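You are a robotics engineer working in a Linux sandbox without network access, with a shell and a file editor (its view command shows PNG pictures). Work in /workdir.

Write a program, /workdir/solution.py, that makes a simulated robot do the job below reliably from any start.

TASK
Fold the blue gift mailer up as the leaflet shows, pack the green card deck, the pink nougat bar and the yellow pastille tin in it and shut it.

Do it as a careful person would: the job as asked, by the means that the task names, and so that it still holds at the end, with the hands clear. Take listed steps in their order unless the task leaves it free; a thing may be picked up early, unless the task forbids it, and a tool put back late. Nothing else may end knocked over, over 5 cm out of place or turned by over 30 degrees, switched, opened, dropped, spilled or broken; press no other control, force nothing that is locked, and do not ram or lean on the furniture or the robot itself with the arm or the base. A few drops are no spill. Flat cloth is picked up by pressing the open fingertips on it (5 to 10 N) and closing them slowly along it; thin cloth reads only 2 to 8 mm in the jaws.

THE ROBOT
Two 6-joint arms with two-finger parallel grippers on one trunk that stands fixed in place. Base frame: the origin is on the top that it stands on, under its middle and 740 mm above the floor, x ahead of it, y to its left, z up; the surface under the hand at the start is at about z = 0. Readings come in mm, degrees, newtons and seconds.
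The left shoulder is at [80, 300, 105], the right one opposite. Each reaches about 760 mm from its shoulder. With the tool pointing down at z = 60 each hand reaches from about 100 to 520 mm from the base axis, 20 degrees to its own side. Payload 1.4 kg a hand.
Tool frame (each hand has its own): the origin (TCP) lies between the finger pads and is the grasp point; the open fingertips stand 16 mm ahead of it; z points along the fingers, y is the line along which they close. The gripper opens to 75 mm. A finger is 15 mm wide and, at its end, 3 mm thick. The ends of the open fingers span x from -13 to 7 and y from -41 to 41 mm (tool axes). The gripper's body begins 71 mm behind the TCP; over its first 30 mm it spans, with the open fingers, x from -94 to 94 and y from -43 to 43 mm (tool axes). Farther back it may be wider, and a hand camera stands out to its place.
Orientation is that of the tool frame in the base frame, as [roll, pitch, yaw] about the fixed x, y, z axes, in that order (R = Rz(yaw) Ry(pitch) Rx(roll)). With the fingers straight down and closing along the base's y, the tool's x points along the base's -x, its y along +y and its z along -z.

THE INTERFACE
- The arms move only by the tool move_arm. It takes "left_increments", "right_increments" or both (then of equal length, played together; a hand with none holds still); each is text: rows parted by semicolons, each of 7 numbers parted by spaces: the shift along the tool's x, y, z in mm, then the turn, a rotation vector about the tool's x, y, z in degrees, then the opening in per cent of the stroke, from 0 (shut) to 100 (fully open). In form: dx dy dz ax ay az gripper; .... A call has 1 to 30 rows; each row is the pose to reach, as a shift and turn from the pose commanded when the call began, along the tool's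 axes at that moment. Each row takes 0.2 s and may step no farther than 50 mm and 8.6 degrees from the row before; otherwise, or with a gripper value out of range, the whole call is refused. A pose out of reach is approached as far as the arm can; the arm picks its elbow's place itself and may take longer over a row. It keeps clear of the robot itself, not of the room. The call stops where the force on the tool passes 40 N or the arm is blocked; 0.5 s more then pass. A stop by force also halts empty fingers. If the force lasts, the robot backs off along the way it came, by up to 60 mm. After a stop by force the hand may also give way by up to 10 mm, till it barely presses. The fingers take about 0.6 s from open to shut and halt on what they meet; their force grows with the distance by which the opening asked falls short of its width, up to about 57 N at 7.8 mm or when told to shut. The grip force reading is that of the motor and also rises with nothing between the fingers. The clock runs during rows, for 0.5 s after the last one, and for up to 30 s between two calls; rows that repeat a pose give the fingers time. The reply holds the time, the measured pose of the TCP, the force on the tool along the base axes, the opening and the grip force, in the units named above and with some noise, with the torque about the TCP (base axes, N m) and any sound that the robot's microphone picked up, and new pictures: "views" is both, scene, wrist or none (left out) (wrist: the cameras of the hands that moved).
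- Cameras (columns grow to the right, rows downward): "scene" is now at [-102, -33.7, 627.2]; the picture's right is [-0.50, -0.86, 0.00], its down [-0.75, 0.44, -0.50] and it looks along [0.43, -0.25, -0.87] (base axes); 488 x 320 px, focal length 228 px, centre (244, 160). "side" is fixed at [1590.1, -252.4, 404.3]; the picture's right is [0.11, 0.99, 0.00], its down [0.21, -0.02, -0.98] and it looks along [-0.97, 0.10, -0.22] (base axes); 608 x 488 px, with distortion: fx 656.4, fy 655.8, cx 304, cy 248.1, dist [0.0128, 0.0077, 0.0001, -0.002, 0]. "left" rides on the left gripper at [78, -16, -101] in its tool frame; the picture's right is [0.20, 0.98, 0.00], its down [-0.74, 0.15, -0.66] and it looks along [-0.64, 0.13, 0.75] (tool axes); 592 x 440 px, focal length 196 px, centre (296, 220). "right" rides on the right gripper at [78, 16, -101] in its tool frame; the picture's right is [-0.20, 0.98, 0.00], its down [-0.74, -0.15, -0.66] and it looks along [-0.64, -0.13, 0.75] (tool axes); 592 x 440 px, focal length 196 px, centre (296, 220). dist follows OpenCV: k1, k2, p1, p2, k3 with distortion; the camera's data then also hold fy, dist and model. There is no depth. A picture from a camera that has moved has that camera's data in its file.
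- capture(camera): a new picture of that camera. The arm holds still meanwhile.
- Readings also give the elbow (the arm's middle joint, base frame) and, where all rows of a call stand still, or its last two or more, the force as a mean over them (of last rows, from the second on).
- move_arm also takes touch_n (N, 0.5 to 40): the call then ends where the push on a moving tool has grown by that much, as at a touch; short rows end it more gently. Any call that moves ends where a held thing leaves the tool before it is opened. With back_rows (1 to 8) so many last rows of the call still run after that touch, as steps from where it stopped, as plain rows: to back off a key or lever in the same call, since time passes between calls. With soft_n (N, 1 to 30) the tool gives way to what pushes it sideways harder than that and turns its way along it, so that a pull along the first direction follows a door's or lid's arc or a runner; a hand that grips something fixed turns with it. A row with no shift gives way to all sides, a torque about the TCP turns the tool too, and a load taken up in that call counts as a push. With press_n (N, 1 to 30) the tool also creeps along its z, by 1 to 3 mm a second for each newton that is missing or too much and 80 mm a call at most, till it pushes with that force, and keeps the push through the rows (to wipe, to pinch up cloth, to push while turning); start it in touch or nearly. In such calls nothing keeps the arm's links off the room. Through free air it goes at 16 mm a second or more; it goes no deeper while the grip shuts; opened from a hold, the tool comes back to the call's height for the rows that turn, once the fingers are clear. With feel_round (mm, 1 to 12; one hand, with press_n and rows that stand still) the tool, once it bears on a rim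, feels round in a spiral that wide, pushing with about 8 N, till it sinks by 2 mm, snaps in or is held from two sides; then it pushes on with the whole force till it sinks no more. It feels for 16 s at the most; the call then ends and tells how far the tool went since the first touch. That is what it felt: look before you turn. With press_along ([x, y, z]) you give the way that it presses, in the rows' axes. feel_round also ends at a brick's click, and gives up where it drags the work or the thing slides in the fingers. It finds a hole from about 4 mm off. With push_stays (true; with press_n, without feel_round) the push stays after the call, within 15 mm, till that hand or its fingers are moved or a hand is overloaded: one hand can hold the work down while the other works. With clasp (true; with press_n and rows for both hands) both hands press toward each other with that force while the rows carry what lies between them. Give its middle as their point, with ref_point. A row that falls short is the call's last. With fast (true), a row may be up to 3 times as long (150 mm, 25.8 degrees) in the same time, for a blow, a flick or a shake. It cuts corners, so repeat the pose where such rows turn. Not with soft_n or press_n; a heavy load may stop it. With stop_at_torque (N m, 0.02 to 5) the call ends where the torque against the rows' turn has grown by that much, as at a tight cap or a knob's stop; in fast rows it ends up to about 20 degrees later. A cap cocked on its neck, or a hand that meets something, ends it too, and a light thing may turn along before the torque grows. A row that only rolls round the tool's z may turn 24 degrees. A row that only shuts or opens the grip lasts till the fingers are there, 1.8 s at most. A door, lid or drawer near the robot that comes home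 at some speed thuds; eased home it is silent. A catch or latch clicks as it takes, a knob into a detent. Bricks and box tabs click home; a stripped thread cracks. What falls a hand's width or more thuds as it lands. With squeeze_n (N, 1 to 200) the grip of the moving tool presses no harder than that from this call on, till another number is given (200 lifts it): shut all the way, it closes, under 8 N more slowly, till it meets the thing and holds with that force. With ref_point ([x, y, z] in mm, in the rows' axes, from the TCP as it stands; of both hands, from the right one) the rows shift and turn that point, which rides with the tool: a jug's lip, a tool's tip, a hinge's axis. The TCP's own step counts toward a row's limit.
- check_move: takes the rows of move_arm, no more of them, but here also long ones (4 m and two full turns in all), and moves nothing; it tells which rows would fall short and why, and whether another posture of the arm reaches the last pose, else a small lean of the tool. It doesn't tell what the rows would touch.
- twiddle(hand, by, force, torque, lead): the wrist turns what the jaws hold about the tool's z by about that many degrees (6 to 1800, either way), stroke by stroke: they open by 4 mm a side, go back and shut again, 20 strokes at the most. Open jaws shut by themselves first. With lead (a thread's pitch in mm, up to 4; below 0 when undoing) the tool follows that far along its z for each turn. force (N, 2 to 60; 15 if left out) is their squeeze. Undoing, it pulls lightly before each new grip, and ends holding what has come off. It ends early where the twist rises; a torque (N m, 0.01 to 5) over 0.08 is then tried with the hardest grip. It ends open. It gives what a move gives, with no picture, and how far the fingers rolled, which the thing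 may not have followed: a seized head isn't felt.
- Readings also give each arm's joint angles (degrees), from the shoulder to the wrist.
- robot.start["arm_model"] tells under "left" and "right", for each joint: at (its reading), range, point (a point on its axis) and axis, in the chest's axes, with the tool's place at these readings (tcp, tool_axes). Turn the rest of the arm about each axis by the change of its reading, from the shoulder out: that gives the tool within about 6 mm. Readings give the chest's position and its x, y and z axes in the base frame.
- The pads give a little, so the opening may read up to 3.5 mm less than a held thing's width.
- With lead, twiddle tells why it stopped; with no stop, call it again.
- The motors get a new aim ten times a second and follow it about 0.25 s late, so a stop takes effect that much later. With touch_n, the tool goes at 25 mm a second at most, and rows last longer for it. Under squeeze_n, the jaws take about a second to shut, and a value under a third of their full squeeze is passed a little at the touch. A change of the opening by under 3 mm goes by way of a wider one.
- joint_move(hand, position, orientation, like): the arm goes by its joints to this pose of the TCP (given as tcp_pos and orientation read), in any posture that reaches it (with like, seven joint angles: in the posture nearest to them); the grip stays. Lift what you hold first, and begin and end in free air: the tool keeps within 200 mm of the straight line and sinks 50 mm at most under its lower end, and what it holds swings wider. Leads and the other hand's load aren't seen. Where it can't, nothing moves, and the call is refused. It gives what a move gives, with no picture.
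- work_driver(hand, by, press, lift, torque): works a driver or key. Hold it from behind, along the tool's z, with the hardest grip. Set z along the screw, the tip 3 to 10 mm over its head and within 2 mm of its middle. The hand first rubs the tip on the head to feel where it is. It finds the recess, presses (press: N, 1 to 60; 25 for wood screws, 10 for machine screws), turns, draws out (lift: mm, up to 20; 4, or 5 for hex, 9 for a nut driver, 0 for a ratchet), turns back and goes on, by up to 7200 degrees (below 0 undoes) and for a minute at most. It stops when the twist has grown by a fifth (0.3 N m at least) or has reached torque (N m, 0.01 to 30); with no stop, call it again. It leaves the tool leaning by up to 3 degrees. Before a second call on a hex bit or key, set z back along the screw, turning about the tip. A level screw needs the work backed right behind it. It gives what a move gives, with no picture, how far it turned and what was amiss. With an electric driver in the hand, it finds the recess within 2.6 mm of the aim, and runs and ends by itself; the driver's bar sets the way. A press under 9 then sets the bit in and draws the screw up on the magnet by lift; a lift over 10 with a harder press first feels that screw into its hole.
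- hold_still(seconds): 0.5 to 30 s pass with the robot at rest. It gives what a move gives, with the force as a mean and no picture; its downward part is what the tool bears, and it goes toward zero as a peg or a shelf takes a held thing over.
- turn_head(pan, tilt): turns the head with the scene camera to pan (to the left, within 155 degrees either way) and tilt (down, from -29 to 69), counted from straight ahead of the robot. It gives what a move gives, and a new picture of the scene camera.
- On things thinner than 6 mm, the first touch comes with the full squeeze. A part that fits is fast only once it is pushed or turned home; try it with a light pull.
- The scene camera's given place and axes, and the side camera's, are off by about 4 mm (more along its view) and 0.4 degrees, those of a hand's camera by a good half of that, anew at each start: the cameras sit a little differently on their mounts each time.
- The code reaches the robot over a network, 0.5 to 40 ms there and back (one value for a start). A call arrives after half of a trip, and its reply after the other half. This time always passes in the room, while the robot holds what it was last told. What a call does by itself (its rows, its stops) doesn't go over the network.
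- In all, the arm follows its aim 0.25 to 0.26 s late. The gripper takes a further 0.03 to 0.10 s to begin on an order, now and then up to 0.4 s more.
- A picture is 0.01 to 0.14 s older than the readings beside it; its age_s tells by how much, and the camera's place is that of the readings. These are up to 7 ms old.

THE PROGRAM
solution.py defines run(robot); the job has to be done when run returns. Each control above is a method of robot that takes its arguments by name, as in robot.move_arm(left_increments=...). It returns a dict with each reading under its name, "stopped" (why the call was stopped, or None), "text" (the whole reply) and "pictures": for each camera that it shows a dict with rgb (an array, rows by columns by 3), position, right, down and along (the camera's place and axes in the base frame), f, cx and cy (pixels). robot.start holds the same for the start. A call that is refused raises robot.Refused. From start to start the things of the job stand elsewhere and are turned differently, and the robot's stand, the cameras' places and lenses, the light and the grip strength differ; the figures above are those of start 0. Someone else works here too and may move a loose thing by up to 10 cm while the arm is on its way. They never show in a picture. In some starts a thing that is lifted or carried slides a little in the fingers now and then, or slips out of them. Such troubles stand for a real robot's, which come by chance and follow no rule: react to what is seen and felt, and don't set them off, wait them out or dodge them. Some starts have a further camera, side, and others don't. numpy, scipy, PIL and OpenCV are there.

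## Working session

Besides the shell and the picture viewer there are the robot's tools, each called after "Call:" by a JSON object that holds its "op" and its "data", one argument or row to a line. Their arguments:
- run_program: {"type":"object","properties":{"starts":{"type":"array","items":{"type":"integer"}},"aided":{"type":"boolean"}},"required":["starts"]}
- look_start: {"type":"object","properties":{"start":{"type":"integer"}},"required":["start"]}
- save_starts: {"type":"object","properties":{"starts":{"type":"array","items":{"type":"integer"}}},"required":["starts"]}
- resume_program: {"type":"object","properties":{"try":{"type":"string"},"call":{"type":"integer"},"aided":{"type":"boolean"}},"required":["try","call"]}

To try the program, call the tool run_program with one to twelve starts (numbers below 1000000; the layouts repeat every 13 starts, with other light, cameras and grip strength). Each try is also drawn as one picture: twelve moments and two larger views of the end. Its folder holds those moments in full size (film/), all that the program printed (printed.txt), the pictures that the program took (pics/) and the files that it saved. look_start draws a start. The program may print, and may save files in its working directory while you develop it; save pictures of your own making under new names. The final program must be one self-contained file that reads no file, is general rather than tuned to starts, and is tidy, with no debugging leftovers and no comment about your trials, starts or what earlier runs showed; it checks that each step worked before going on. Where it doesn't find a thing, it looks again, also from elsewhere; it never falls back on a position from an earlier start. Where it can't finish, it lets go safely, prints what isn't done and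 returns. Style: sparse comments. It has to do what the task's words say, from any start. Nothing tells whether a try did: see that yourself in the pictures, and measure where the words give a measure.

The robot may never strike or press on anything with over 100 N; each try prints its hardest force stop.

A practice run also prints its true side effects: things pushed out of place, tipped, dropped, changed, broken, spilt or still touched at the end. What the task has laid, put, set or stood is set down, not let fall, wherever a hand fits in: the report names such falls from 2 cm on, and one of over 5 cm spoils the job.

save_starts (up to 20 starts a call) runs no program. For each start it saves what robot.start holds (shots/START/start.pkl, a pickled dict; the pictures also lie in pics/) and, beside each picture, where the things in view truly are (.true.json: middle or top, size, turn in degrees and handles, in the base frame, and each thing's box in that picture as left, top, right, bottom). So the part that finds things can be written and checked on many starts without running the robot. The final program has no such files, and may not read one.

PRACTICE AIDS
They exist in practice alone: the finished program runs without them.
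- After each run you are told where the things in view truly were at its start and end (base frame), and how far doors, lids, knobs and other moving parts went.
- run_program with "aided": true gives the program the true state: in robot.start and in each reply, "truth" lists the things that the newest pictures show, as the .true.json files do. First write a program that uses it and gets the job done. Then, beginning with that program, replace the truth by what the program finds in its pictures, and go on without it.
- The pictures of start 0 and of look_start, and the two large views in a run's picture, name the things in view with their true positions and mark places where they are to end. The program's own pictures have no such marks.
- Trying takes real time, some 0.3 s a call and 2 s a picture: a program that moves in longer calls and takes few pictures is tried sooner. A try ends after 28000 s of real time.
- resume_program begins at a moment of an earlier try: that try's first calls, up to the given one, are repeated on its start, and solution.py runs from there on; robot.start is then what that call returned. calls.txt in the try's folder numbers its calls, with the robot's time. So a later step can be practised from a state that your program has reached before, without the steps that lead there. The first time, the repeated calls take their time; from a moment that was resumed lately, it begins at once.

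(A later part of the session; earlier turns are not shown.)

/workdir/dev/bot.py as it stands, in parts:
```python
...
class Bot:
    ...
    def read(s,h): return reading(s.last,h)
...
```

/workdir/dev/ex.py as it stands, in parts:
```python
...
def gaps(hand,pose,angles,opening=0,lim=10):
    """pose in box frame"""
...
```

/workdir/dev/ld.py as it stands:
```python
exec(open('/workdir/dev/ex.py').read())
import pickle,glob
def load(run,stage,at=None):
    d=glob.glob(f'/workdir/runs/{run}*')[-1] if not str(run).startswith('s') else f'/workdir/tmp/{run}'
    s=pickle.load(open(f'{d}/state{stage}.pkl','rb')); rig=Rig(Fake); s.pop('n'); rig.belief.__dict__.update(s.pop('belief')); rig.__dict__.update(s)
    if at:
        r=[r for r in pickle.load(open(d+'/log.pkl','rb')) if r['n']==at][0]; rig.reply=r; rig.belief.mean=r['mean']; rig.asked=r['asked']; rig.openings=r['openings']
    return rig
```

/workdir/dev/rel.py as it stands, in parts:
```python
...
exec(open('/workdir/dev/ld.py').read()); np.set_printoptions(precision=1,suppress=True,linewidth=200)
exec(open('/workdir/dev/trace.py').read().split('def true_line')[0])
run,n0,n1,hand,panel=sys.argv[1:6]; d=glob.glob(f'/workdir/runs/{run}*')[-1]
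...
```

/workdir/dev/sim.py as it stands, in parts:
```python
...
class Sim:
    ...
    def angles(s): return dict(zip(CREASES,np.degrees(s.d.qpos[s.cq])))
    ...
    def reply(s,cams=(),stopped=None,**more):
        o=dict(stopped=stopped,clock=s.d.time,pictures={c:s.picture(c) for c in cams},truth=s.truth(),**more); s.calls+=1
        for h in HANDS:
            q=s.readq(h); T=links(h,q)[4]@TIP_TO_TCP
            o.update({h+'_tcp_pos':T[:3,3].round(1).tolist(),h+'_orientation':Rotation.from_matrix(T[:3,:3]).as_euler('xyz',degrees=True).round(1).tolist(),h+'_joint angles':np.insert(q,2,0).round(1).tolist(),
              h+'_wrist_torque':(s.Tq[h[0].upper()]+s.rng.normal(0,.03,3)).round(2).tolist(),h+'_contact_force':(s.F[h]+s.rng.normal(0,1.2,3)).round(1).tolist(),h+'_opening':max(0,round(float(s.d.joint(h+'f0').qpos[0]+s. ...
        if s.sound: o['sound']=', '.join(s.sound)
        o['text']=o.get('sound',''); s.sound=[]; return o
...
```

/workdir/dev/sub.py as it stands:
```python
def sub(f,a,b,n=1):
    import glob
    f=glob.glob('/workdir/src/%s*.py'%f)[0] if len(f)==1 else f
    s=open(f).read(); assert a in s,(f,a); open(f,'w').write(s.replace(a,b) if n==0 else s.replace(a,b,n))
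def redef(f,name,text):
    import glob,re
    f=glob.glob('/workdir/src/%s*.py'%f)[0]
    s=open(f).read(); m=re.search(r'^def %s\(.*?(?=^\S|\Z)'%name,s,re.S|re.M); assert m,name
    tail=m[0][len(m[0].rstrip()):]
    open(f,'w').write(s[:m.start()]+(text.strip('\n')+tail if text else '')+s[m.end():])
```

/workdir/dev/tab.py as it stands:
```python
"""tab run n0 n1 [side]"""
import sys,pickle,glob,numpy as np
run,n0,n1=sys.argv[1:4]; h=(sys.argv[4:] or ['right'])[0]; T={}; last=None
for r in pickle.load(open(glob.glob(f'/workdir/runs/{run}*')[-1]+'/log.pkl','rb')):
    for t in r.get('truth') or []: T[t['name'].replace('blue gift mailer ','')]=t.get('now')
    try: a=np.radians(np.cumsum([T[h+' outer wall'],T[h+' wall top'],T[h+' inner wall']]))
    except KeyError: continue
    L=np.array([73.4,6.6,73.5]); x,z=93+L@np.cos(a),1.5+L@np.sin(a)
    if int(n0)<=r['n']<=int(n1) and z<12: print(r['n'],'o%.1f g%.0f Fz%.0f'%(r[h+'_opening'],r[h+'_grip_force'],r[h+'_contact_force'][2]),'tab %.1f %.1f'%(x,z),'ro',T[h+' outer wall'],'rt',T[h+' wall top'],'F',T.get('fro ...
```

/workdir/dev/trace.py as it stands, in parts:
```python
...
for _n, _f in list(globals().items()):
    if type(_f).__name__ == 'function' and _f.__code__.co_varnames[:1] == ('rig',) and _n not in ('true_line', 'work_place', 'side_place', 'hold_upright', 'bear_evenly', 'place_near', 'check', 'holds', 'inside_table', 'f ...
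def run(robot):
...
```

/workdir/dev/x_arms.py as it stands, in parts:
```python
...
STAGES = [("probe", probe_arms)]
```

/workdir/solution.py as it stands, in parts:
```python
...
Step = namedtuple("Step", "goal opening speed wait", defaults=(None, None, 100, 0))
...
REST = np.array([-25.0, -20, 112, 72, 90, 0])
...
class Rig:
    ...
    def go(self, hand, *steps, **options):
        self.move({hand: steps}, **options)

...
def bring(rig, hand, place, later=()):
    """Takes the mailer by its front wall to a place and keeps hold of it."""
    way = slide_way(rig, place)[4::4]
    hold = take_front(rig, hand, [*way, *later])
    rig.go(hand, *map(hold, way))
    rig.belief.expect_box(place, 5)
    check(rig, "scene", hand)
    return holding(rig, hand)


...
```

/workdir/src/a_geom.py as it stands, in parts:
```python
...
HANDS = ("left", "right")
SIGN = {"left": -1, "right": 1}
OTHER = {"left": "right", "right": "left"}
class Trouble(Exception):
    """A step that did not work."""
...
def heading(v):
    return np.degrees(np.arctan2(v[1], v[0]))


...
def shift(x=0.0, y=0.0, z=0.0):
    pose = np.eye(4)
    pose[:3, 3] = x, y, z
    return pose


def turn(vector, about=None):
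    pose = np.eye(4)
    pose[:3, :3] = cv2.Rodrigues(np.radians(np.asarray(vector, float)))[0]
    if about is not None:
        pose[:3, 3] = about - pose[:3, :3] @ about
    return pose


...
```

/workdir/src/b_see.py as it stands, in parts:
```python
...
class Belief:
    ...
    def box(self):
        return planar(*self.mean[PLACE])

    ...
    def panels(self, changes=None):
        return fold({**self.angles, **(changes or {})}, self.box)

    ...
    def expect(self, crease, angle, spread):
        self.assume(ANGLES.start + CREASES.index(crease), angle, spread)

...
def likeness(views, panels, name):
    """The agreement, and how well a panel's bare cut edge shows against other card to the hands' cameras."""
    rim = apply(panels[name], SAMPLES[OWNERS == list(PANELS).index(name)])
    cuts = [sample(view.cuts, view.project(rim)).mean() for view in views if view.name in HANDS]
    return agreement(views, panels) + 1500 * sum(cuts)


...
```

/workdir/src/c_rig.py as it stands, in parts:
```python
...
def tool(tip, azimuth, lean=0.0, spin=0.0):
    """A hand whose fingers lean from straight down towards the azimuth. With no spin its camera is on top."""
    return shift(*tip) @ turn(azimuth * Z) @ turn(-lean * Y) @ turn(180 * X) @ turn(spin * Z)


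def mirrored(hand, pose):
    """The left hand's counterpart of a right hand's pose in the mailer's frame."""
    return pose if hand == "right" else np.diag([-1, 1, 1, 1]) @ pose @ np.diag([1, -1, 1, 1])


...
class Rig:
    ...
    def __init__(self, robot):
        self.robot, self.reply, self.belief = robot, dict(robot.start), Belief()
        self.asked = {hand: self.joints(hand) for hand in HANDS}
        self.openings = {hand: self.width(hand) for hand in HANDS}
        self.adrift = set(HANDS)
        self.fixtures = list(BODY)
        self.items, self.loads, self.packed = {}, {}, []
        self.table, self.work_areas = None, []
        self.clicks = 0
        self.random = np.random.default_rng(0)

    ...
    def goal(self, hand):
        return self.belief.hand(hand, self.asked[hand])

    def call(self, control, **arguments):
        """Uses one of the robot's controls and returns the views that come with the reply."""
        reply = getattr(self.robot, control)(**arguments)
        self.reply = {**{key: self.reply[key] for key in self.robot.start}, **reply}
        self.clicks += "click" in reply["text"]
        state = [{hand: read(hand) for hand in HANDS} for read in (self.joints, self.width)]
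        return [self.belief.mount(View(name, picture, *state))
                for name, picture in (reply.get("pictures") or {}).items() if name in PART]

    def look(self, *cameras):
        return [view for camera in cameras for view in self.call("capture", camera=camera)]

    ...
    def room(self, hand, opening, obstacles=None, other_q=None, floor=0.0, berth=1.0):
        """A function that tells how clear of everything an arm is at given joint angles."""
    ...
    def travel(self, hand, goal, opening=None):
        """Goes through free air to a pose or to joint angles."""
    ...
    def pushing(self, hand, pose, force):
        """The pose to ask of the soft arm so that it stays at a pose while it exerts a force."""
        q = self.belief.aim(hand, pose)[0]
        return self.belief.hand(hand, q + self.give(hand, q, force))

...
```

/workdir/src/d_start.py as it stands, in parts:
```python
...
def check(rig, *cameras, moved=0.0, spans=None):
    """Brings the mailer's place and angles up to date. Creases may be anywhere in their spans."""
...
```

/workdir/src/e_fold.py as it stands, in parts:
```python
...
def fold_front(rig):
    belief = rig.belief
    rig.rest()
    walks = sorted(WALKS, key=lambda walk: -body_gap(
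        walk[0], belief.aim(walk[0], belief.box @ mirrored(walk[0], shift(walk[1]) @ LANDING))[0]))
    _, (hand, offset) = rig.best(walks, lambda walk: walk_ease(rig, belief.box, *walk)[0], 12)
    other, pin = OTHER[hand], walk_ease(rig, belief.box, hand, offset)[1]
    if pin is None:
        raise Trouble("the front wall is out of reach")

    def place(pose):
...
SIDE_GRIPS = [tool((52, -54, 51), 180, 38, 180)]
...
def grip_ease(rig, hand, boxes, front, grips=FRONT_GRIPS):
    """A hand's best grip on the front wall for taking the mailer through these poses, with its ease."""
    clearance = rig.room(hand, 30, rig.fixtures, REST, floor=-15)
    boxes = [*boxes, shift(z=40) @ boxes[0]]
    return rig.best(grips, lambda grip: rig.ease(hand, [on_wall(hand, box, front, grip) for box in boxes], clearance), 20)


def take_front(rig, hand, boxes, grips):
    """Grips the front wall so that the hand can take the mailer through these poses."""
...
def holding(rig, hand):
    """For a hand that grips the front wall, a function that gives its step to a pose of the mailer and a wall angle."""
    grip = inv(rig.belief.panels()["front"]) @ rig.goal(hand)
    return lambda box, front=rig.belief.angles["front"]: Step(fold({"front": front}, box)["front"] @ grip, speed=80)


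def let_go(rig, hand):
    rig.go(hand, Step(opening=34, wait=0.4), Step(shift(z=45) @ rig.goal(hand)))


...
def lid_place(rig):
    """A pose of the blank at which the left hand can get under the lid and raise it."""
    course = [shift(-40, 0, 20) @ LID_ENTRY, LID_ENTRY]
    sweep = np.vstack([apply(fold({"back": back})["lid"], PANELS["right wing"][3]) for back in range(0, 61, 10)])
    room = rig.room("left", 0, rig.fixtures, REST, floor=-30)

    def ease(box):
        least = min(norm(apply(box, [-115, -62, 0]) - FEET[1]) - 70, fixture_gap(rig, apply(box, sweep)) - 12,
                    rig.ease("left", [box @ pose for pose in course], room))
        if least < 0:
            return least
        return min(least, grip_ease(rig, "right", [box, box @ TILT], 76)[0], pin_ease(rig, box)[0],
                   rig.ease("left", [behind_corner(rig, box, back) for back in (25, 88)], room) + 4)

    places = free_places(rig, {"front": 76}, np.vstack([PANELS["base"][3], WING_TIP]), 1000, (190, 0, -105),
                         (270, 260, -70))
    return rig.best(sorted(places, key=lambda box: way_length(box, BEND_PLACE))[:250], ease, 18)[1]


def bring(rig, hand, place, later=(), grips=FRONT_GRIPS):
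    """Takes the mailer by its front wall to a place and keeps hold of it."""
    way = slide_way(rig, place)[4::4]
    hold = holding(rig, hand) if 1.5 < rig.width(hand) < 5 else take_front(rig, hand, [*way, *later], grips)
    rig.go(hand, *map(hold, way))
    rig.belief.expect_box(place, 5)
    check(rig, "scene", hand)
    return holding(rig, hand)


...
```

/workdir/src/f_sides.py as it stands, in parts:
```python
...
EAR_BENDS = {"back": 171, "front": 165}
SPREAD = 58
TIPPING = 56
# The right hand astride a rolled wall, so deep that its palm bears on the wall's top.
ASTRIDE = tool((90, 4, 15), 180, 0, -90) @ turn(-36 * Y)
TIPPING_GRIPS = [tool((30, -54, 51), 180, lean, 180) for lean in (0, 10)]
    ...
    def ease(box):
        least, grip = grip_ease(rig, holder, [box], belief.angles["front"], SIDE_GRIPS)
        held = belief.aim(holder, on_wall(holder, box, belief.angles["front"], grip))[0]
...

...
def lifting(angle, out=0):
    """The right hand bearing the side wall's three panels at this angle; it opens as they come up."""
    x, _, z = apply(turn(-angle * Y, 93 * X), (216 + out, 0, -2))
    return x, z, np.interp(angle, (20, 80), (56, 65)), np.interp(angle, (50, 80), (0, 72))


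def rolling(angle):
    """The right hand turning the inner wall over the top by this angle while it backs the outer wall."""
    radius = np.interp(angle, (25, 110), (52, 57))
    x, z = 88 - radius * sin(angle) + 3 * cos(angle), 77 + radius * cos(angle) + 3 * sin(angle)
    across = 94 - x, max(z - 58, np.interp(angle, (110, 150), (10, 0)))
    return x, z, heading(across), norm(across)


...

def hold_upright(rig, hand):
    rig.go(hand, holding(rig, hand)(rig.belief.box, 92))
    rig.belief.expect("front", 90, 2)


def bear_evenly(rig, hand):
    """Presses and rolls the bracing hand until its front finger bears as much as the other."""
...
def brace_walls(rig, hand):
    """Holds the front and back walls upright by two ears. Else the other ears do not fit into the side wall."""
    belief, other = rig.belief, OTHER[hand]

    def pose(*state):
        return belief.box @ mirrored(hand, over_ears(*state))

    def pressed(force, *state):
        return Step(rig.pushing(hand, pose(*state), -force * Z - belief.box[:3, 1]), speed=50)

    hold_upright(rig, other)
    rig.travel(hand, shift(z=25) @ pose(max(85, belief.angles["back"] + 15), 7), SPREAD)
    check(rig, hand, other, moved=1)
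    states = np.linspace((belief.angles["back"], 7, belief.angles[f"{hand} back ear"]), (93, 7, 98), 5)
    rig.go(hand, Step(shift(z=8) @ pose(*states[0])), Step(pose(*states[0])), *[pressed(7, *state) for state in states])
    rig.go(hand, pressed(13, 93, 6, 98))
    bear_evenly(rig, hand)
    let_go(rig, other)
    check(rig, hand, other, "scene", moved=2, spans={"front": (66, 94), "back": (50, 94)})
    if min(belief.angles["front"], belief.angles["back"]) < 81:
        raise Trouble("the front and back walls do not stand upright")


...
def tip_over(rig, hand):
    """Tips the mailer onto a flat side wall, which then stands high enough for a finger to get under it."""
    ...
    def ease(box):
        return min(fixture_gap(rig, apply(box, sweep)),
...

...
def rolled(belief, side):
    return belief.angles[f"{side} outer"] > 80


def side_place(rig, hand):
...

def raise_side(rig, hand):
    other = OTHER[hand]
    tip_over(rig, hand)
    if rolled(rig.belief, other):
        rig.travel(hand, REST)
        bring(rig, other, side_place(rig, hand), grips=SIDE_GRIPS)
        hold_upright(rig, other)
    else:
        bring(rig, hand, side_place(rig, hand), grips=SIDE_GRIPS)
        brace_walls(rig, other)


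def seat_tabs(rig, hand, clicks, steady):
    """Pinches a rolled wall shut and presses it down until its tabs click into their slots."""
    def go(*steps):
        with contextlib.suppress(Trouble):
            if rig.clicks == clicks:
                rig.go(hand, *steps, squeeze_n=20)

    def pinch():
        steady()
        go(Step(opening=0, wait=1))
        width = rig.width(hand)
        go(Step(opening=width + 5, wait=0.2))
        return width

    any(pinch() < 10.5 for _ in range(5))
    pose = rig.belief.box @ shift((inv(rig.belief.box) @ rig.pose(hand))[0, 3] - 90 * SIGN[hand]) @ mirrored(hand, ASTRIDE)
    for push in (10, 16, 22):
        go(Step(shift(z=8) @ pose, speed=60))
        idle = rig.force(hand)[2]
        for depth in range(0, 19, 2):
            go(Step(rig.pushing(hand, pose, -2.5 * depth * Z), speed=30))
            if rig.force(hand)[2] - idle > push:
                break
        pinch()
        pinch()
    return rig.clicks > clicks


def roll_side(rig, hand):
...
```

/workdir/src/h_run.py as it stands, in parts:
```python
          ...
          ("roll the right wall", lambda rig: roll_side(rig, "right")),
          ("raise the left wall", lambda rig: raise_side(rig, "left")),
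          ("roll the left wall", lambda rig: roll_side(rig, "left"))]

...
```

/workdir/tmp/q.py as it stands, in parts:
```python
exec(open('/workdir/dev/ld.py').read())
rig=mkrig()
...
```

```bash
cd /workdir && tail -3 runs/066*/out.txt | cut -c1-200 ;  python dev/tab.py 066 0 999
```

```text
FAILED ['run:1951', 'exp:1879', 'go:817', 'move:810'] Trouble('a move ended early: stopped in row 2 (right hand): the force on the tool passed its limit at 42 N (the readings are from after the stop);
end t507.0 {} box [261.6  88.3 -93.5] err [-2.4  5.3  0.5] z2 t0 F 90/84 B 91/89 lfe 97/74 lbe 90/73 rfe 95/90 rbe 94/nan rw 7/nan ro 26/90 rt 0/90 ri 0/90
items ([424.0, 365.0, 8.0], 120.0, 0) ([229.0, -412.0, 8.0], 85.0, 0) ([73.0, -467.0, 8.0], 0.0, 0)
260 o20.0 g0 Fz16 tab 86.9 2.3 ro 90.3 rt 81.5 F 82.8 B 89.7 e 89.9 None 
261 o8.8 g37 Fz15 tab 87.0 2.2 ro 90.3 rt 83.2 F 82.9 B 89.7 e 89.9 None 
262 o12.8 g0 Fz17 tab 87.0 2.1 ro 89.7 rt 83.8 F 82.9 B 89.7 e 89.5 None 
263 o12.8 g0 Fz22 tab 86.8 1.9 ro 89.6 rt 86.2 F 83.0 B 89.7 e 89.4 None 
264 o8.8 g28 Fz22 tab 86.9 1.7 ro 90.0 rt 87.2 F 83.2 B 89.7 e 89.7 None 
265 o12.8 g0 Fz21 tab 85.6 1.7 ro 89.6 rt 87.7 F 83.3 B 89.7 e 89.4 None 
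266 o12.8 g0 Fz25 tab 85.6 1.6 ro 89.5 rt 88.7 F 83.3 B 89.7 e 89.4 None 
267 o8.8 g29 Fz24 tab 86.9 1.5 ro 89.8 rt 89.6 F 83.5 B 89.6 e 89.7 None 
268 o12.8 g0 Fz25 tab 85.6 1.5 ro 89.6 rt 89.5 F 83.6 B 89.6 e 89.4 None 
269 o12.8 g0 Fz27 tab 85.6 1.5 ro 89.5 rt 89.5 F 83.6 B 89.6 e 89.4 None 
270 o8.8 g27 Fz27 tab 86.9 1.5 ro 89.9 rt 89.6 F 83.7 B 89.5 e 89.7 None 
271 o12.8 g0 Fz27 tab 85.8 1.5 ro 89.5 rt 89.5 F 83.7 B 89.5 e 89.4 None 
272 o13.0 g0 Fz35 tab 85.8 1.5 ro 89.6 rt 89.5 F 83.7 B 89.5 e 89.5 None 
273 o8.8 g27 Fz33 tab 86.9 1.4 ro 90.0 rt 89.9 F 83.7 B 89.5 e 89.7 None 
274 o13.0 g0 Fz34 tab 85.8 1.5 ro 89.5 rt 89.6 F 83.8 B 89.4 e 89.4 None 
275 o13.0 g0 Fz15 tab 85.8 1.5 ro 89.9 rt 89.6 F 83.8 B 89.4 e 90.0 None 
```

```bash
cd /workdir && python - <<'E'
import pickle
L=pickle.load(open('runs/066_start3/log.pkl','rb'))
print(set(k for r in L for k in r))
for r in L:
    if r['n'] in(264,): print(r['text'][:1500])
E
cat > dev/x_p.py <<'E'


def exp(rig):
    hand='right'; B=rig.belief
    pose = rig.pose(hand)
    rig.go(hand,Step(shift(z=2)@pose,speed=20))
    rig.go(hand,Step(shift(z=5)@pose,opening=30,speed=20),Step(wait=2))
    rig.look('left','right')
    lifted = shift(z=12) @ rig.pose('left')
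    rig.go('left', Step(lifted, speed=40), Step(lifted @ shift(-30, 0, -40)))
    rig.go(hand,Step(rig.pose(hand)@shift(z=-85),wait=1))
    rig.look('left','right','scene')
STAGES[7]=('exp',exp)
E
cp -n runs/058_start3/state7.pkl runs/066_start3/; ./mk 7 7 066_start3 at=269 x=dev/x_p.py moves=1
```

```text
{'left_tcp_pos', 'right_grip_force', 'left_wrist_torque', 'stops so far', 'left_orientation', 'asked', 'cov', 'left_grip_force', 'left_contact_force', 'chest position', "right joints allow a turn about the tool's z of", 'right_tcp_pos', 'right_orientation', 'text', 'arm_model', 'more', 'taken', 'stopped', 'n', 'left_elbow', 'right_elbow', 'right_wrist_torque', 'left_opening', 'chest axes', 'stopped in row 2 (right hand)', 'mean', 'right_opening', 'truth', 'right_joint angles', 'right_contact_force', 'head pan, tilt', 'openings', 'left_mean force', 'right_mean force', 'clock', 'left_joint angles', 'pictures'}
clock: 492.9
left_tcp_pos: [265.0, 167.0, 77.5]
left_orientation: [171.8, 57.3, 93.1]
left_contact_force: [-0.7, 0.0, 1.5]
left_mean force: [-0.01, 0.0, 0.93]
left_wrist_torque: [-0.01, -0.03, 0.01]
left_opening: 57.6
left_grip_force: 0.0
left_joint angles: [6.5, -27.1, 0.0, 147.2, 32.3, 37.2, -61.9]
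left_elbow: [-40.1, 311.0, 340.0]
right_tcp_pos: [262.0, -23.1, 23.5]
right_orientation: [-174.8, 31.1, -179.7]
right_contact_force: [2.6, -2.4, 22.5]
right_mean force: [2.07, -2.37, 22.05]
right_wrist_torque: [0.32, 0.71, -0.08]
right_opening: 8.8
right_grip_force: 28.0
right_joint angles: [62.2, 14.2, 0.0, 113.0, 42.1, 119.8, 60.5]
right_elbow: [100.0, -224.8, 360.9]
right joints allow a turn about the tool's z of: [50.0, -190.0]
chest position: [0.1, -0.1, 105.1]
chest axes: [[1.0, 0.0, 0.0002], [0.0, 1.0, 0.0], [-0.0002, 0.0, 1.0]]
head pan, tilt: [0.0, 61.9]
resume at call 269
```

Call:
{"op": "resume_program", "data": {
  "try": "066_start3",
  "call": 269,
  "aided": true
}}

```text
start 3: the program ran to its end; ended at 508 s after 9 calls; force stops 0; side effects: none; picture: runs/067_start3/film.png
truly, at the start (base frame, mm): blue gift mailer middle [184.0, 52.0, 2.0], turned -112.0 degrees; green card deck middle [422.0, 190.0, 8.0], turned 55.0 degrees; blue gift mailer inside top [188.0, 50.0, 3.0], turned -112.0 degrees; pink nougat bar middle [229.0, -412.0, 8.0], turned 85.0 degrees; yellow pastille tin middle [254.0, -214.0, 8.0], turned 125.0 degrees; mailer leaflet middle [428.0, -342.0, 133.0], turned -94.0 degrees; blue gift mailer left inner wall middle [262.0, 246.0, 2.0], turned to 0.0 degrees (shut 90.0, open 0.0); blue gift mailer left wall top middle [248.0, 209.0, 2.0], turned to 0.0 degrees (shut 90.0, open 0.0); blue gift mailer right lid wing middle [309.0, -116.0, 2.0], turned to 0.0 degrees (shut 90.0, open 0.0); blue gift mailer left back ear middle [309.0, 124.0, 2.0], turned to 0.0 degrees (shut 90.0, open 0.0); blue gift mailer left outer wall middle [233.0, 172.0, 2.0], turned to -0.0 degrees (shut 90.0, open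 0.0); blue gift mailer left lid wing middle [391.0, 86.0, 2.0], turned to 0.0 degrees (shut 90.0, open 0.0); blue gift mailer right back ear middle [224.0, -87.0, 2.0], turned to 0.0 degrees (shut 90.0, open 0.0); blue gift mailer right inner wall middle [106.0, -142.0, 2.0], turned to 0.0 degrees (shut 90.0, open 0.0); blue gift mailer right wall top middle [121.0, -106.0, 2.0], turned to 0.0 degrees (shut 90.0, open 0.0); blue gift mailer left front ear middle [144.0, 191.0, 2.0], turned to -0.0 degrees (shut 90.0, open 0.0)
truly, at the end (base frame, mm): blue gift mailer middle [262.0, 77.0, 2.0], turned -95.0 degrees; green card deck middle [424.0, 365.0, 8.0], turned 120.0 degrees; blue gift mailer inside top [266.0, 77.0, 3.0], turned -95.0 degrees; pink nougat bar middle [229.0, -412.0, 8.0], turned 85.0 degrees; yellow pastille tin middle [73.0, -467.0, 8.0], turned 0.0 degrees; blue gift mailer right wall top middle [254.0, -13.0, 75.0], turned to 89.6 degrees (shut 90.0, open 0.0); blue gift mailer right front ear middle [220.0, -10.0, 39.0], turned to 89.5 degrees (shut 90.0, open 0.0); blue gift mailer left lid wing middle [327.0, 181.0, 126.0], turned to -0.4 degrees (shut 90.0, open 0.0); blue gift mailer right inner wall middle [255.0, -9.0, 39.0], turned to 89.9 degrees (shut 90.0, open 0.0); blue gift mailer right outer wall middle [254.0, -16.0, 38.0], turned to 89.6 degrees (shut 90.0, open 0.0); blue gift mailer right back ear middle [284.0, -15.0, 37.0], turned to 89.5 degrees (shut 90.0, open 0.0); blue gift mailer left front ear middle [235.0, 176.0, 39.0], turned to 73.5 degrees (shut 90.0, open 0.0); blue gift mailer front wall middle [204.0, 82.0, 38.0], turned to 83.6 degrees (shut 90.0, open 0.0); blue gift mailer left back ear middle [302.0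, 172.0, 37.0], turned to 70.8 degrees (shut 90.0, open 0.0); blue gift mailer right lid wing middle [308.0, -36.0, 126.0], turned to 0.7 degrees (shut 90.0, open 0.0); blue gift mailer lid middle [317.0, 72.0, 127.0], turned to -0.6 degrees (shut 90.0, open 0.0)
truly, parts that move: blue gift mailer left inner wall turns from 90 (shut) to 0 (open) degrees: 0 at the start, 0 to 0 on the way, 0 at the end; blue gift mailer left wall top turns from 90 (shut) to 0 (open) degrees: 0 at the start, 0 to 0 on the way, -0 at the end; blue gift mailer right lid wing turns from 90 (shut) to 0 (open) degrees: 0 at the start, 0 to 0.7 on the way, 0.7 at the end; blue gift mailer left back ear turns from 90 (shut) to 0 (open) degrees: 0 at the start, 0 to 70.8 on the way, 70.8 at the end; blue gift mailer left outer wall turns from 90 (shut) to 0 (open) degrees: -0 at the start, -0 to 0.2 on the way, 0 at the end; blue gift mailer left lid wing turns from 90 (shut) to 0 (open) degrees: 0 at the start, -0.4 to 0 on the way, -0.4 at the end; blue gift mailer right back ear turns from 90 (shut) to 0 (open) degrees: 0 at the start, 0 to 90 on the way, 89.5 at the end; blue gift mailer right inner wall turns from 90 (shut) to 0 (open) degrees: 0 at the start, 0 to 98.8 on the way, 89.9 at the end
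```

```bash
cd /workdir && cat runs/067*/out.txt | cut -c1-200 ;  python dev/tab.py 067 0 999; ls runs/067*/pics
```

```text
== 7 exp
m 270 t501 r d[3 3 5] F[ 2  2 10] o12.8 | 264 83 2 -95 0 F84 B90 lfe74 lbe71 rfe90 rbe90 ro90 rt90 ri90
m 271 t504 r d[3 2 3] F[1 2 2] o29.7 | 263 79 2 -95 0 lfe66 lbe66
m 274 t506 l d[ 6 -5 10] F[ 0 -1 -1] o57.6 | 263 79 2 -95 0 lfe74 lbe71
m 275 t508 r d[-4 -4 -2] F[ 0  0 -1] o29.7 | 262 77 2 -95 0
== done 7 call 278 t508 cpu0
ALL DONE
end t508.3 {} box [261.6  88.3 -93.5] err [-0.4 11.3  1.5] z2 t0 F 90/84 B 91/90 lfe 97/74 lbe 90/71 rfe 95/90 rbe 94/90 rw 7/1 ro 26/90 rt 0/90 ri 0/90
items ([424.0, 365.0, 8.0], 120.0, 0) ([229.0, -412.0, 8.0], 85.0, 0) ([73.0, -467.0, 8.0], 0.0, 0)
270 o12.8 g0 Fz10 tab 85.8 1.5 ro 89.6 rt 89.6 F 83.6 B 89.6 e 89.5 89.5 
271 o29.7 g0 Fz2 tab 85.8 1.5 ro 89.6 rt 89.6 F 83.6 B 89.6 e 89.5 89.5 
272 o29.7 g0 Fz2 tab 85.8 1.5 ro 89.6 rt 89.6 F 83.6 B 89.6 e 89.5 89.5 
273 o29.7 g0 Fz2 tab 85.8 1.5 ro 89.6 rt 89.6 F 83.6 B 89.6 e 89.5 89.5 
274 o29.7 g0 Fz4 tab 85.8 1.5 ro 89.6 rt 89.6 F 83.6 B 89.6 e 89.5 89.5 
275 o29.7 g0 Fz-1 tab 85.8 1.5 ro 89.6 rt 89.6 F 83.6 B 89.6 e 89.5 89.5 
276 o29.7 g0 Fz-1 tab 85.8 1.5 ro 89.6 rt 89.6 F 83.6 B 89.6 e 89.5 89.5 
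277 o29.7 g0 Fz-1 tab 85.8 1.5 ro 89.6 rt 89.6 F 83.6 B 89.6 e 89.5 89.5 
278 o29.7 g0 Fz-1 tab 85.8 1.5 ro 89.6 rt 89.6 F 83.6 B 89.6 e 89.5 89.5 
322_left.json
322_left.png
323_right.json
323_right.png
326_left.json
326_left.png
327_right.json
327_right.png
328_scene.json
328_scene.png
```

```bash
cd /workdir && cat > tmp/e.py <<'E'
exec(open('/workdir/dev/sub.py').read())
redef('f','at_side','''
def at_side(hand, box, tip, lean, tilt, opening):
    """The step that brings a hand's inner fingertip to this place beside the mailer."""
    azimuth = 180 + np.interp(tip[0], (110, 190), (0, 9 - SIGN[hand] * heading(box[:, 1])))
    pose = tool(tip, azimuth, lean, -90) @ turn(-tilt * Y) @ shift(y=-opening / 2)
    return Step(box @ mirrored(hand, pose), opening, 70)
''')
sub('f','''    return x, z, np.interp(angle, (20, 80), (56, 65)), np.interp(angle, (50, 80), (0, 72))''',
'''    return (x, -17, z), *(np.interp(angle, (20, 50, 80), values) for values in ((56, 60, 65), (5, 5, 16), (0, 0, 72)))''')
sub('f','''    return x, z, heading(across), norm(across)''',
'''    y, tilt = (np.interp(angle, (30, 45, 60, 75, 135, 165), values) for values in (
        (-17, -10, 5, 17, 17, 17), (23, 31, 39, 42, 40, 35)))
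    return (x, y, z), heading(across), tilt, norm(across)''')
sub('f','tool((90, 4, 15), 180, 0, -90) @ turn(-36 * Y)','tool((90, 17, 15), 180, 0, -90) @ turn(-34 * Y)')
exec(open('/workdir/dev/ld.py').read())
rig=load('058',7); box=rig.belief.box
for a,c in [*[(0,lifting(a)) for a in (20,80,90)],*[(a,rolling(a)) for a in (30,45,60,75,90,120,135,150,180)]]:
    w=92 if a<=75 else 82
    A={'front':w,'back':w,'right wing':3,'right outer':0,'right front ear':90,'right back ear':90}
    P=at_side('right',box,*c).goal
    g=gaps('right',inv(box)@P,A,int(c[3]),14)
    print(a,'%.0f'%rig.ease('right',[P],rig.room('right',c[3],[],floor=-30)),{k:v for k,v in g.items() if k[-2:] not in('ro','ri','rt','fe','be')})
E
python tmp/e.py | cut -c1-220; sed -n '/^def check/,/^def note_items/p' src/d_start.py
```

```text
0 17 {}
0 30 {}
0 33 {}
30 30 {'heel-rw': 13}
45 44 {}
60 62 {}
75 83 {'heel-tuck': 5, 'palm-tuck': 12, 'heel-rw': 8}
90 86 {}
120 72 {}
135 64 {}
150 58 {}
180 49 {'fin-base': 10, 'heel-rw': 13, 'palm-rw': 13}
def check(rig, *cameras, moved=0.0, spans=None):
    """Brings the mailer's place and angles up to date. Creases may be anywhere in their spans."""
    belief, views, fits = rig.belief, rig.look(*cameras), []
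    belief.cov[PLACE, PLACE] += np.diag([1, 1, 0.16]) * moved ** 2
    mean, cov = belief.mean.copy(), belief.cov.copy()
    for reach in (0, 30, 120):
        if reach:
            views += [] if any(view.name == "scene" for view in views) else rig.look("scene")
            belief.mean, belief.cov = np.r_[mean[:ANGLES.start], belief.mean[ANGLES]], cov.copy()
            head, = [belief.mount(view) for view in views if view.name == "scene"]
            belief.expect_box(find_moved(head, belief, reach), 6)
        for crease, (low, high) in (spans or {}).items():
            views = [belief.mount(view) for view in views] if reach else views
            angle = max(range(low, high + 1, 4), key=lambda a: likeness(views, belief.panels({crease: a}), crease))
            belief.expect(crease, angle, 4)
        fits.append((belief.fit(views) - reach / 1000, belief.mean, belief.cov))
        if fits[-1][0] > 0.78:
            break
    share, belief.mean, belief.cov = max(fits, key=lambda fit: fit[0])
    if share < 0.5:
        belief.mean, belief.cov = mean, cov
        raise Trouble("the mailer is not as it should be")
    return views


def gauge(rig, crease, span, *cameras):
    check(rig, *cameras, moved=2, spans={crease: span})
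    return rig.belief.angles[crease]


def calibrate(rig, hand):
    """Learns an arm's errors from pictures of the blank taken in different postures."""
    edges = apply(rig.belief.box, SAMPLES[::10])
    clearance, options, views = rig.room(hand, STROKE, floor=35), [], []
    for x, y, z, azimuth, lean, spin in rig.random.uniform((-200, -200, 70, 0, 0, 0), (200, 200, 130, 360, 40, 360),
                                                           (2500, 6)):
        pose = tool(edges.mean(0) + [x, y, z], azimuth, lean, spin)
        rays = apply(inv(pose), edges) - [77, 0, -117]
        worth = ((rays @ [-0.64, 0, 0.75] > 0.68 * norm(rays, axis=1)) / norm(rays, axis=1)).sum()
        options.append((worth, pose))
    options = [(worth, solve(hand, pose)[0]) for worth, pose in sorted(options, key=lambda option: -option[0])[:1000]
               if rig.ease(hand, [pose], clearance) > 12]
    for _ in options[:3]:
        taken = [REST] + [view.joints[hand] for view in views]
        rig.travel(hand, max(options, key=lambda o: o[0] ** 2 * min(100, *norm(o[1] - taken, axis=1)))[1])
        views += check(rig, hand)
    if views:
        find_fingertips(rig.belief, views)
        note_items(rig, [rig.belief.mount(view) for view in views])


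def note_items(rig, views):
```

```bash
cd /workdir && cat > tmp/e.py <<'E'
exec(open('/workdir/dev/sub.py').read())
s=open('/workdir/src/f_sides.py').read()
s=s[:s.index('def raise_side')]+'''def raise_side(rig, hand):
    other = OTHER[hand]
    tip_over(rig, hand)
    if rolled(rig.belief, other):
        rig.travel(hand, REST)
        bring(rig, other, side_place(rig, hand), grips=SIDE_GRIPS)
    else:
        bring(rig, hand, side_place(rig, hand), grips=SIDE_GRIPS)
        brace_walls(rig, other)


def expect_side(belief, side, angles, spread):
    for crease, angle in zip(("outer", "top", "inner"), angles):
        belief.expect(f"{side} {crease}", angle, spread)


def roll_side(rig, hand):
    """Stands a side wall up and folds its top over the ears, which then keep the front and back nearly upright."""
    belief, other = rig.belief, OTHER[hand]
    bracing, under = not rolled(belief, other), max(4, belief.angles[f"{hand} outer"] - 9)
    rig.travel(hand, at_side(hand, belief.box, *lifting(under, 45)).goal, 0)
    for place in [*map(lifting, np.linspace(under, 90, 8)), *map(rolling, (30, 45, 60, 75))]:
        if bracing:
            bear_evenly(rig, other)
        rig.go(hand, at_side(hand, belief.box, *place), squeeze_n=20)
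    expect_side(belief, hand, (90, 64, 11), 4)
    if bracing:
        lifted = shift(z=12) @ rig.pose(other)
        rig.go(other, Step(lifted, speed=40), Step(lifted @ shift(-30, 0, -40)))
        for wall in EAR_BENDS:
            belief.expect(wall, 81, 1)


def pinch(rig, hand, *steps):
    """Squeezes a rolled wall during these steps and eases off again. Returns how thin the wall became."""
    with contextlib.suppress(Trouble):
        rig.go(hand, Step(opening=0, wait=1), *steps, squeeze_n=20)
    width = rig.width(hand)
    rig.go(hand, Step(opening=width + 4.5, wait=0.4))
    return width


def seat_tabs(rig, hand):
    """Presses a rolled wall down with the palm while pinches lead its tabs into their slots."""
    box = rig.belief.box
    pose = box @ shift((inv(box) @ rig.pose(hand))[0, 3] - 90 * SIGN[hand]) @ mirrored(hand, ASTRIDE)
    rig.go(hand, Step(shift(z=7) @ pose, speed=40))
    idle = rig.force(hand)[2]
    for depth in range(-2, 11, 3):
        rig.go(hand, Step(rig.pushing(hand, shift(z=-depth) @ pose, -6 * Z), speed=40))
        if rig.force(hand)[2] > idle + 6:
            break
    push = 6
    for force in (12, 18, 23, 27, 29, 29):
        pose[2, 3] = rig.pose(hand)[2, 3]
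        push = min(force + 4, push + force - rig.force(hand)[2])
        pinch(rig, hand, Step(rig.pushing(hand, pose, -push * Z), speed=15))
    rig.go(hand, Step(shift(z=3) @ rig.pose(hand), speed=40))


def lock_side(rig, hand):
    belief, other, inner = rig.belief, OTHER[hand], f"{hand} inner"
    hold = take_front(rig, other, [], SIDE_GRIPS)
    steps = [at_side(hand, belief.box, *rolling(angle)) for angle in range(60, 181, 15)]
    if norm((rig.pose(hand) - steps[1].goal)[:3, 3]) > 25:
        rig.travel(hand, shift(*belief.box[:3, :3] @ (20 * SIGN[hand], 0, 25)) @ steps[0].goal, steps[0].opening)
        rig.go(hand, Step(shift(z=-25) @ rig.goal(hand)), steps[0])
    rig.go(hand, *steps[1:], squeeze_n=20)
    # Two leaning walls would prop the top up with their ears.
    rig.go(other, hold(belief.box, 91))
    any(pinch(rig, hand) < 10.5 for _ in range(5))
    seat_tabs(rig, hand)
    rig.go(other, hold(belief.box, LEANING))
    rig.go(hand, Step(opening=30, wait=0.6), Step(rig.pose(hand) @ shift(z=-85)))
    let_go(rig, other)
    belief.expect("front", LEANING, 1)
    belief.expect("back", LEANING, 2)
    views = rig.look("scene", other)
    state = max(((90, 90, 90), (82, 43, 75)), key=lambda angles: likeness(
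        views, belief.panels(dict(zip((f"{hand} outer", f"{hand} top", inner), angles))), inner))
    expect_side(belief, hand, state, 0.3 if state[1] == 90 else 5)
    check(rig, "scene", *HANDS, moved=3)
    if state[1] < 90:
        raise Trouble(f"the tabs of the {hand} wall do not hold")
'''
open('/workdir/src/f_sides.py','w').write(s)
sub('f','TIPPING = 56\n','TIPPING = 56\nLEANING = 84\n')
sub('f','''    hold_upright(rig, other)
    rig.travel(hand, shift(z=25)''','''    rig.go(other, holding(rig, other)(belief.box, 90))
    belief.expect("front", 90, 2)
    rig.travel(hand, shift(z=25)''')
redef('f','hold_upright','')
sub('f','belief.angles[f"{side} outer"] > 80','belief.angles[f"{side} top"] > 80')
sub('e','''    belief = rig.belief
    _, grip = grip_ease(rig, hand, [belief.box, *boxes]''','''    if 1.5 < rig.width(hand) < 5:
        return holding(rig, hand)
    belief = rig.belief
    _, grip = grip_ease(rig, hand, [belief.box, *boxes]''')
sub('e','hold = holding(rig, hand) if 1.5 < rig.width(hand) < 5 else take_front(','hold = take_front(')
sub('c','        self.clicks = 0\n','')
sub('c','        self.clicks += "click" in reply["text"]\n','')
sub('h','''          ("raise the left wall"''','''          ("lock the right wall", lambda rig: lock_side(rig, "right")),
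          ("raise the left wall"''')
sub('h','''roll_side(rig, "left"))]''','''roll_side(rig, "left")),
          ("lock the left wall", lambda rig: lock_side(rig, "left"))]''')
sub('/workdir/dev/trace.py',"'hold_upright',","'pinch',")
E
python tmp/e.py; sed -n '/^def likeness/,/^def /p' src/b_see.py; grep -n -i -B2 -A8 "click" dev/sim.py | head -60; grep -n -i "friction" dev/sim.py | cut -c1-250
```

```text
def likeness(views, panels, name):
    """The agreement, and how well a panel's bare cut edge shows against other card to the hands' cameras."""
    rim = apply(panels[name], SAMPLES[OWNERS == list(PANELS).index(name)])
    cuts = [sample(view.cuts, view.project(rim)).mean() for view in views if view.name in HANDS]
    return agreement(views, panels) + 1500 * sum(cuts)


def find_moved(view, belief, reach):
88-        for h in HANDS:
89-            b=d.body(h+' inner'); Ti=s.body(h+' inner'); B=s.body('base'); p=apply(inv(B)@Ti,[SIGN[h]*243.5,0,1.5])
90:            if not s.lock[h] and abs(abs(p[0])-86.4)<2.5 and p[2]<6.5: s.lock[h]=True; s.sound.append('a click')
91-            if s.lock[h]:
92-                for c in('outer','top','inner'): i=CREASES.index(f'{h} {c}'); m.jnt_stiffness[s.cj[i]]=3; m.qpos_spring[s.cq[i]]=np.pi/2
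93-        for i,h in enumerate(HANDS):
94-            s.qf[h]+=(s.q[h]-s.qf[h])*.2; s.gf[h]+=np.clip(s.g[h]-s.gf[h],-2.5,2.5)
95-            d.ctrl[7*i:7*i+6]=s.rad(h,s.qf[h]); d.ctrl[7*i+6]=(s.gf[h]-(6 if s.gf[h]<.1 else 0))/2000
96-        mujoco.mj_step(m,d,10)
97-        f=np.zeros(6); F={'L':np.zeros(3),'R':np.zeros(3)}; tot={}; s.Tq={'L':np.zeros(3),'R':np.zeros(3)}; tcp={h[0].upper():(s.body(h+'tip')@TIP_TO_TCP)[:3,3]/1000 for h in HANDS}
98-        for i,(a,b) in enumerate(d.contact.geom):
31:            return f'<geom name="{name}#{i}" type="mesh" mesh="m{i}" mass="{mass}" contype="{ct}" conaffinity="{ca}" friction="{mu} .003 .0001" condim="{4 if mu>1 else 3}"/>'
33:        W+=f'<geom name="table#" type="box" size=".53 .31 .015" pos="{fmt([L["table"][0]/1000,L["table"][1]/1000,-.015])}" euler="0 0 {np.radians(L["table"][2])}" contype="8" conaffinity="7" friction="{mut}"/>'
48:                W+=f'<body name="{h}{i}" gravcomp="1" pos="{fmt(np.array(p)/1000)}" euler="{fmt(r.normal(0,.002,3)*err)}"><joint name="{h}{i}" axis="{fmt(a)}" armature=".03" frictionloss="{[.5,.5,.5,.08,.04,.04][i]}"/>'+(ge or '<inertial pos="0 0 
87:        m.jnt_stiffness[s.cj]=k*s.wid; m.qpos_spring[s.cq]=s.rest; m.dof_frictionloss[s.cd]=.002*s.wid
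```

```bash
cd /workdir && ./rs 3 7 10 && ./so 3 7 70 200 | grep -v hits | tail -32;  ./mk 7 10 058_start3 moves=1
```

```text
failed
== 7 roll the right wall
> roll_side right call 206 t348
== done 7 call 221 t368 cpu3
== 8 lock the right wall
> lock_side right call 221 t368
 fit 223 l 0.17 box [246.1 47.5 -90.5] t0 l[2.4 10. 0.6] r[-12.4 39.8 -0.3] F 81/83 B 80/82 lfe 99/92 lbe 85/85 rfe 92/93 rbe 85/93 ro 90/90 rt 64/61 ri 11/8
 fit 224 ls 0.84 box [265.4 63.4 -77.9] t0 l[1.4 0.1 0.5] r[1.3 2.9 -0.3] F 81/83 B 82/82 lfe 99/92 lbe 85/85 rfe 92/93 rbe 85/93 ro 90/90 rt 64/61 ri 11/8
 fit 226 l 0.85 box [265.8 63.2 -77.9] t0 l[1.4 0.2 1. ] r[1.2 2.6 -0.3] F 81/83 B 82/82 lfe 99/92 lbe 85/85 rfe 92/93 rbe 85/93 ro 90/90 rt 64/61 ri 11/8
 > seat_tabs right call 241 t394
 !! 253 stopp stopped in row 1 (right hand): force
 fit 265 slr 0.18 box [267.7 65.6 -78.4] t10 l[18.5 4.3 0.8] r[33.6 -37.1 0.7] F 84/91 B 84/68 lfe 99/92 lbe 85/84 rfe 92/90 rbe 85/90 ro 79/89 rt 38/46 ri 74/114
 fit 265 slr 0.42 box [302.5 38. -85.6] t10 l[-2.5 -33.4 0.9] r[6.2 -56. 0.5] F 84/91 B 79/68 lfe 99/92 lbe 85/84 rfe 92/90 rbe 85/90 ro 83/89 rt 38/46 ri 74/114
 fit 265 slr 0.16 box [342.6 31.4 -79.3] t10 l[-27.7 -63.6 0.9] r[-13.3 -102.3 0.7] F 84/91 B 78/68 lfe 99/92 lbe 85/84 rfe 92/90 rbe 85/90 ro 89/89 rt 38/46 ri 74/114
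FAILED ['run:66', '<lambda>:13', 'lock_side:275', 'check:65'] Trouble('the mailer is not as it should be')
end t429.5 {'Lfin-front': 6, 'Rhous-right top': 1, 'Rfin-right inner': 15, 'Rfin-right outer': 18, 'Rheel-right inner': 9} box [265.8 63.2 -77.9] t10 l[16. 7. 0.9] r[31.4 -35.8 0.7] F 84/91 B 84/68 lf
items ([423.4, 389.7, 8.1], -0.3, 0) ([229.0, -412.0, 8.0], 85.0, 0) ([36.9, -469.6, 8.0], 0.0, 0)
resume at call 218
```

```bash
cd /workdir && ./rs 3 7 8 moves=1; ./so 3 7 90 150 | tail -62 | head -50 | cut -c1-150
```

```text
failed
 m 212 t357 r d[0 -1 -1] F[2 0 -1] o0.0 | 248 48 2 -91 0 rbe87 ro44
 m 213 t358 r d[0 -1 -1] F[0 0 2] o18.3 | 248 48 3 -91 1 ro54 rt4 ri3
 m 214 t359 r d[-1 0 1] F[2 0 3] o44.2 | 248 48 3 -91 1 ro65
 m 215 t360 r d[-1 0 1] F[-1 -2 0] o70.1 | 248 48 2 -92 1 lbe81 rbe89 ro77
 m 216 t361 r d[-1 0 0] F[-2 0 1] o72.0 | 247 47 2 -92 1 ro88
 m 217 t362 r d[4 -3 -3] F[2 -8 2] o72.2 | 250 47 3 -91 1 ro90 rt28 ri8
 m 218 t363 r d[4 -3 -1] F[0 -2 2] o71.8 | 254 49 4 -89 2 lbe85 lo2 rt42
 m 219 t364 r d[3 0 2] F[-1 0 0] o70.7 | 263 54 4 -83 2 B86 lfe87 rt53
 m 220 t365 r d[3 1 3] F[-1 -3 0] o68.6 | 270 62 2 -78 0 B82 lfe92 rbe92 rt62 ri9
 m 221 t368 l d[1 0 0] F[-2 -2 4] o58.0 | 270 64 2 -78 0 F83 lo-0 rfe93
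 hits {'Lfin-left back ear': 9, 'Lfin-left front ear': 16, 'Rfin-right inner': 4, 'Rfin-right outer': 8}
== done 7 call 221 t368 cpu3
== 8 lock the right wall
> lock_side right call 221 t368
 m 222 t369 l d[1 0 0] F[1 2 0] o34.0 | 270 64 2 -78 0
 fit 223 l 0.17 box [246.1 47.5 -90.5] t0 l[2.4 10. 0.6] r[-12.4 39.8 -0.3] F 81/83 B 80/82 lfe 99/92 lbe 85/85 rfe 92/93 rbe 85/93 ro 90/90 rt 64/61 
 fit 224 ls 0.84 box [265.4 63.4 -77.9] t0 l[1.4 0.1 0.5] r[1.3 2.9 -0.3] F 81/83 B 82/82 lfe 99/92 lbe 85/85 rfe 92/93 rbe 85/93 ro 90/90 rt 64/61 ri
 m 225 t370 l d[0 1 0] F[2 -1 0] o34.0 | 270 64 2 -78 0
 fit 226 l 0.85 box [265.8 63.2 -77.9] t0 l[1.4 0.2 1. ] r[1.2 2.6 -0.3] F 81/83 B 82/82 lfe 99/92 lbe 85/85 rfe 92/93 rbe 85/93 ro 90/90 rt 64/61 ri 
 m 227 t373 l d[1 -1 2] F[0 2 5] o2.7 | 271 62 2 -78 0 F81 rfe97 rbe96
 m 228 t374 r d[-1 -1 -2] F[-1 -1 0] o70.7 | 272 62 2 -78 0 B70 rfe92 rbe87 ro82 rt46 ri4
 m 229 t375 r d[4 -1 3] F[-1 -3 3] o70.7 | 273 61 2 -77 0 rfe116 rbe106 ro94 rt49
 m 230 t379 r d[6 7 15] F[-11 -9 30] o13.2 | 275 68 2 -76 0 B68 rfe90 rbe90 ro90 ri125
 m 231 t380 l d[4 5 2] F[-7 10 17] o6.5 | 286 70 2 -77 0 ri115
 m 232 t381 r d[13 10 15] F[-3 -4 16] o22.0 | 286 68 2 -77 0
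 m 233 t383 r d[12 9 12] F[-2 -3 9] o27.3 | 285 65 1 -77 0 F87 ri111
 m 234 t384 r d[11 6 11] F[-2 -8 12] o21.3 | 284 64 2 -78 0 ri117
 m 235 t386 r d[12 7 11] F[4 -1 7] o27.2 | 286 62 1 -78 0 rt47 ri112
 m 236 t387 r d[11 2 10] F[1 -8 14] o22.4 | 284 59 1 -78 0 rfe92 rbe92 ri117
 m 237 t388 r d[12 4 11] F[3 -5 12] o28.4 | 286 57 1 -77 0 ri112
 m 238 t390 r d[13 -4 10] F[5 -8 14] o25.6 | 286 53 1 -77 0 ri116
 m 239 t391 r d[15 -6 10] F[4 -9 14] o31.8 | 287 49 1 -77 0 rfe94 ri113
 m 240 t393 r d[12 -11 9] F[-1 -9 16] o28.5 | 285 46 1 -78 0 F89 ri116
 m 241 t394 r d[12 -11 8] F[2 -8 13] o34.4 | 286 44 1 -78 0 rt45 ri112
 > seat_tabs right call 241 t394
 m 242 t395 r d[8 4 6] F[4 0 5] o33.5 | 286 43 2 -78 0 F91 rfe91 ri110
 m 243 t396 r d[15 8 11] F[2 1 8] o33.6 | 286 42 2 -78 0 ri112
 m 244 t397 r d[15 8 12] F[4 -1 13] o34.1 | 287 41 2 -78 0
 m 245 t399 r d[10 5 6] F[1 -1 5] o22.4 | 283 46 2 -80 0 F87 rbe90 rt47 ri120
 m 246 t400 r d[9 7 6] F[0 0 5] o28.3 | 283 45 2 -80 0 ri115
 m 247 t404 r d[26 17 18] F[-2 -3 16] o20.0 | 281 46 2 -80 0 ri121
 m 248 t405 r d[24 20 16] F[0 0 15] o26.1 | 280 46 2 -80 0 ri117
 m 249 t408 r d[35 28 24] F[2 0 24] o22.4 | 279 46 2 -80 0 ri120
 m 250 t409 r d[34 31 23] F[3 6 22] o28.3 | 279 46 2 -80 0 ri116
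 m 251 t412 r d[40 34 27] F[-1 3 34] o23.7 | 278 46 2 -80 0 F89 ri119
 m 252 t413 r d[39 37 27] F[0 4 40] o29.5 | 277 46 2 -79 0 ri115
 !! 253 stopp stopped in row 1 (right hand): force
 m 253 t413 r d[23 23 19] F[1 -1 1] o26.5 | 276 46 2 -79 0 F91 ri117
 m 254 t414 r d[0 -4 -1] F[1 1 3] o31.9 | 277 46 2 -79 0 ri113
 m 255 t421 r d[43 37 28] F[3 5 38] o22.7 | 277 47 2 -79 0 lbe84 ri120
```

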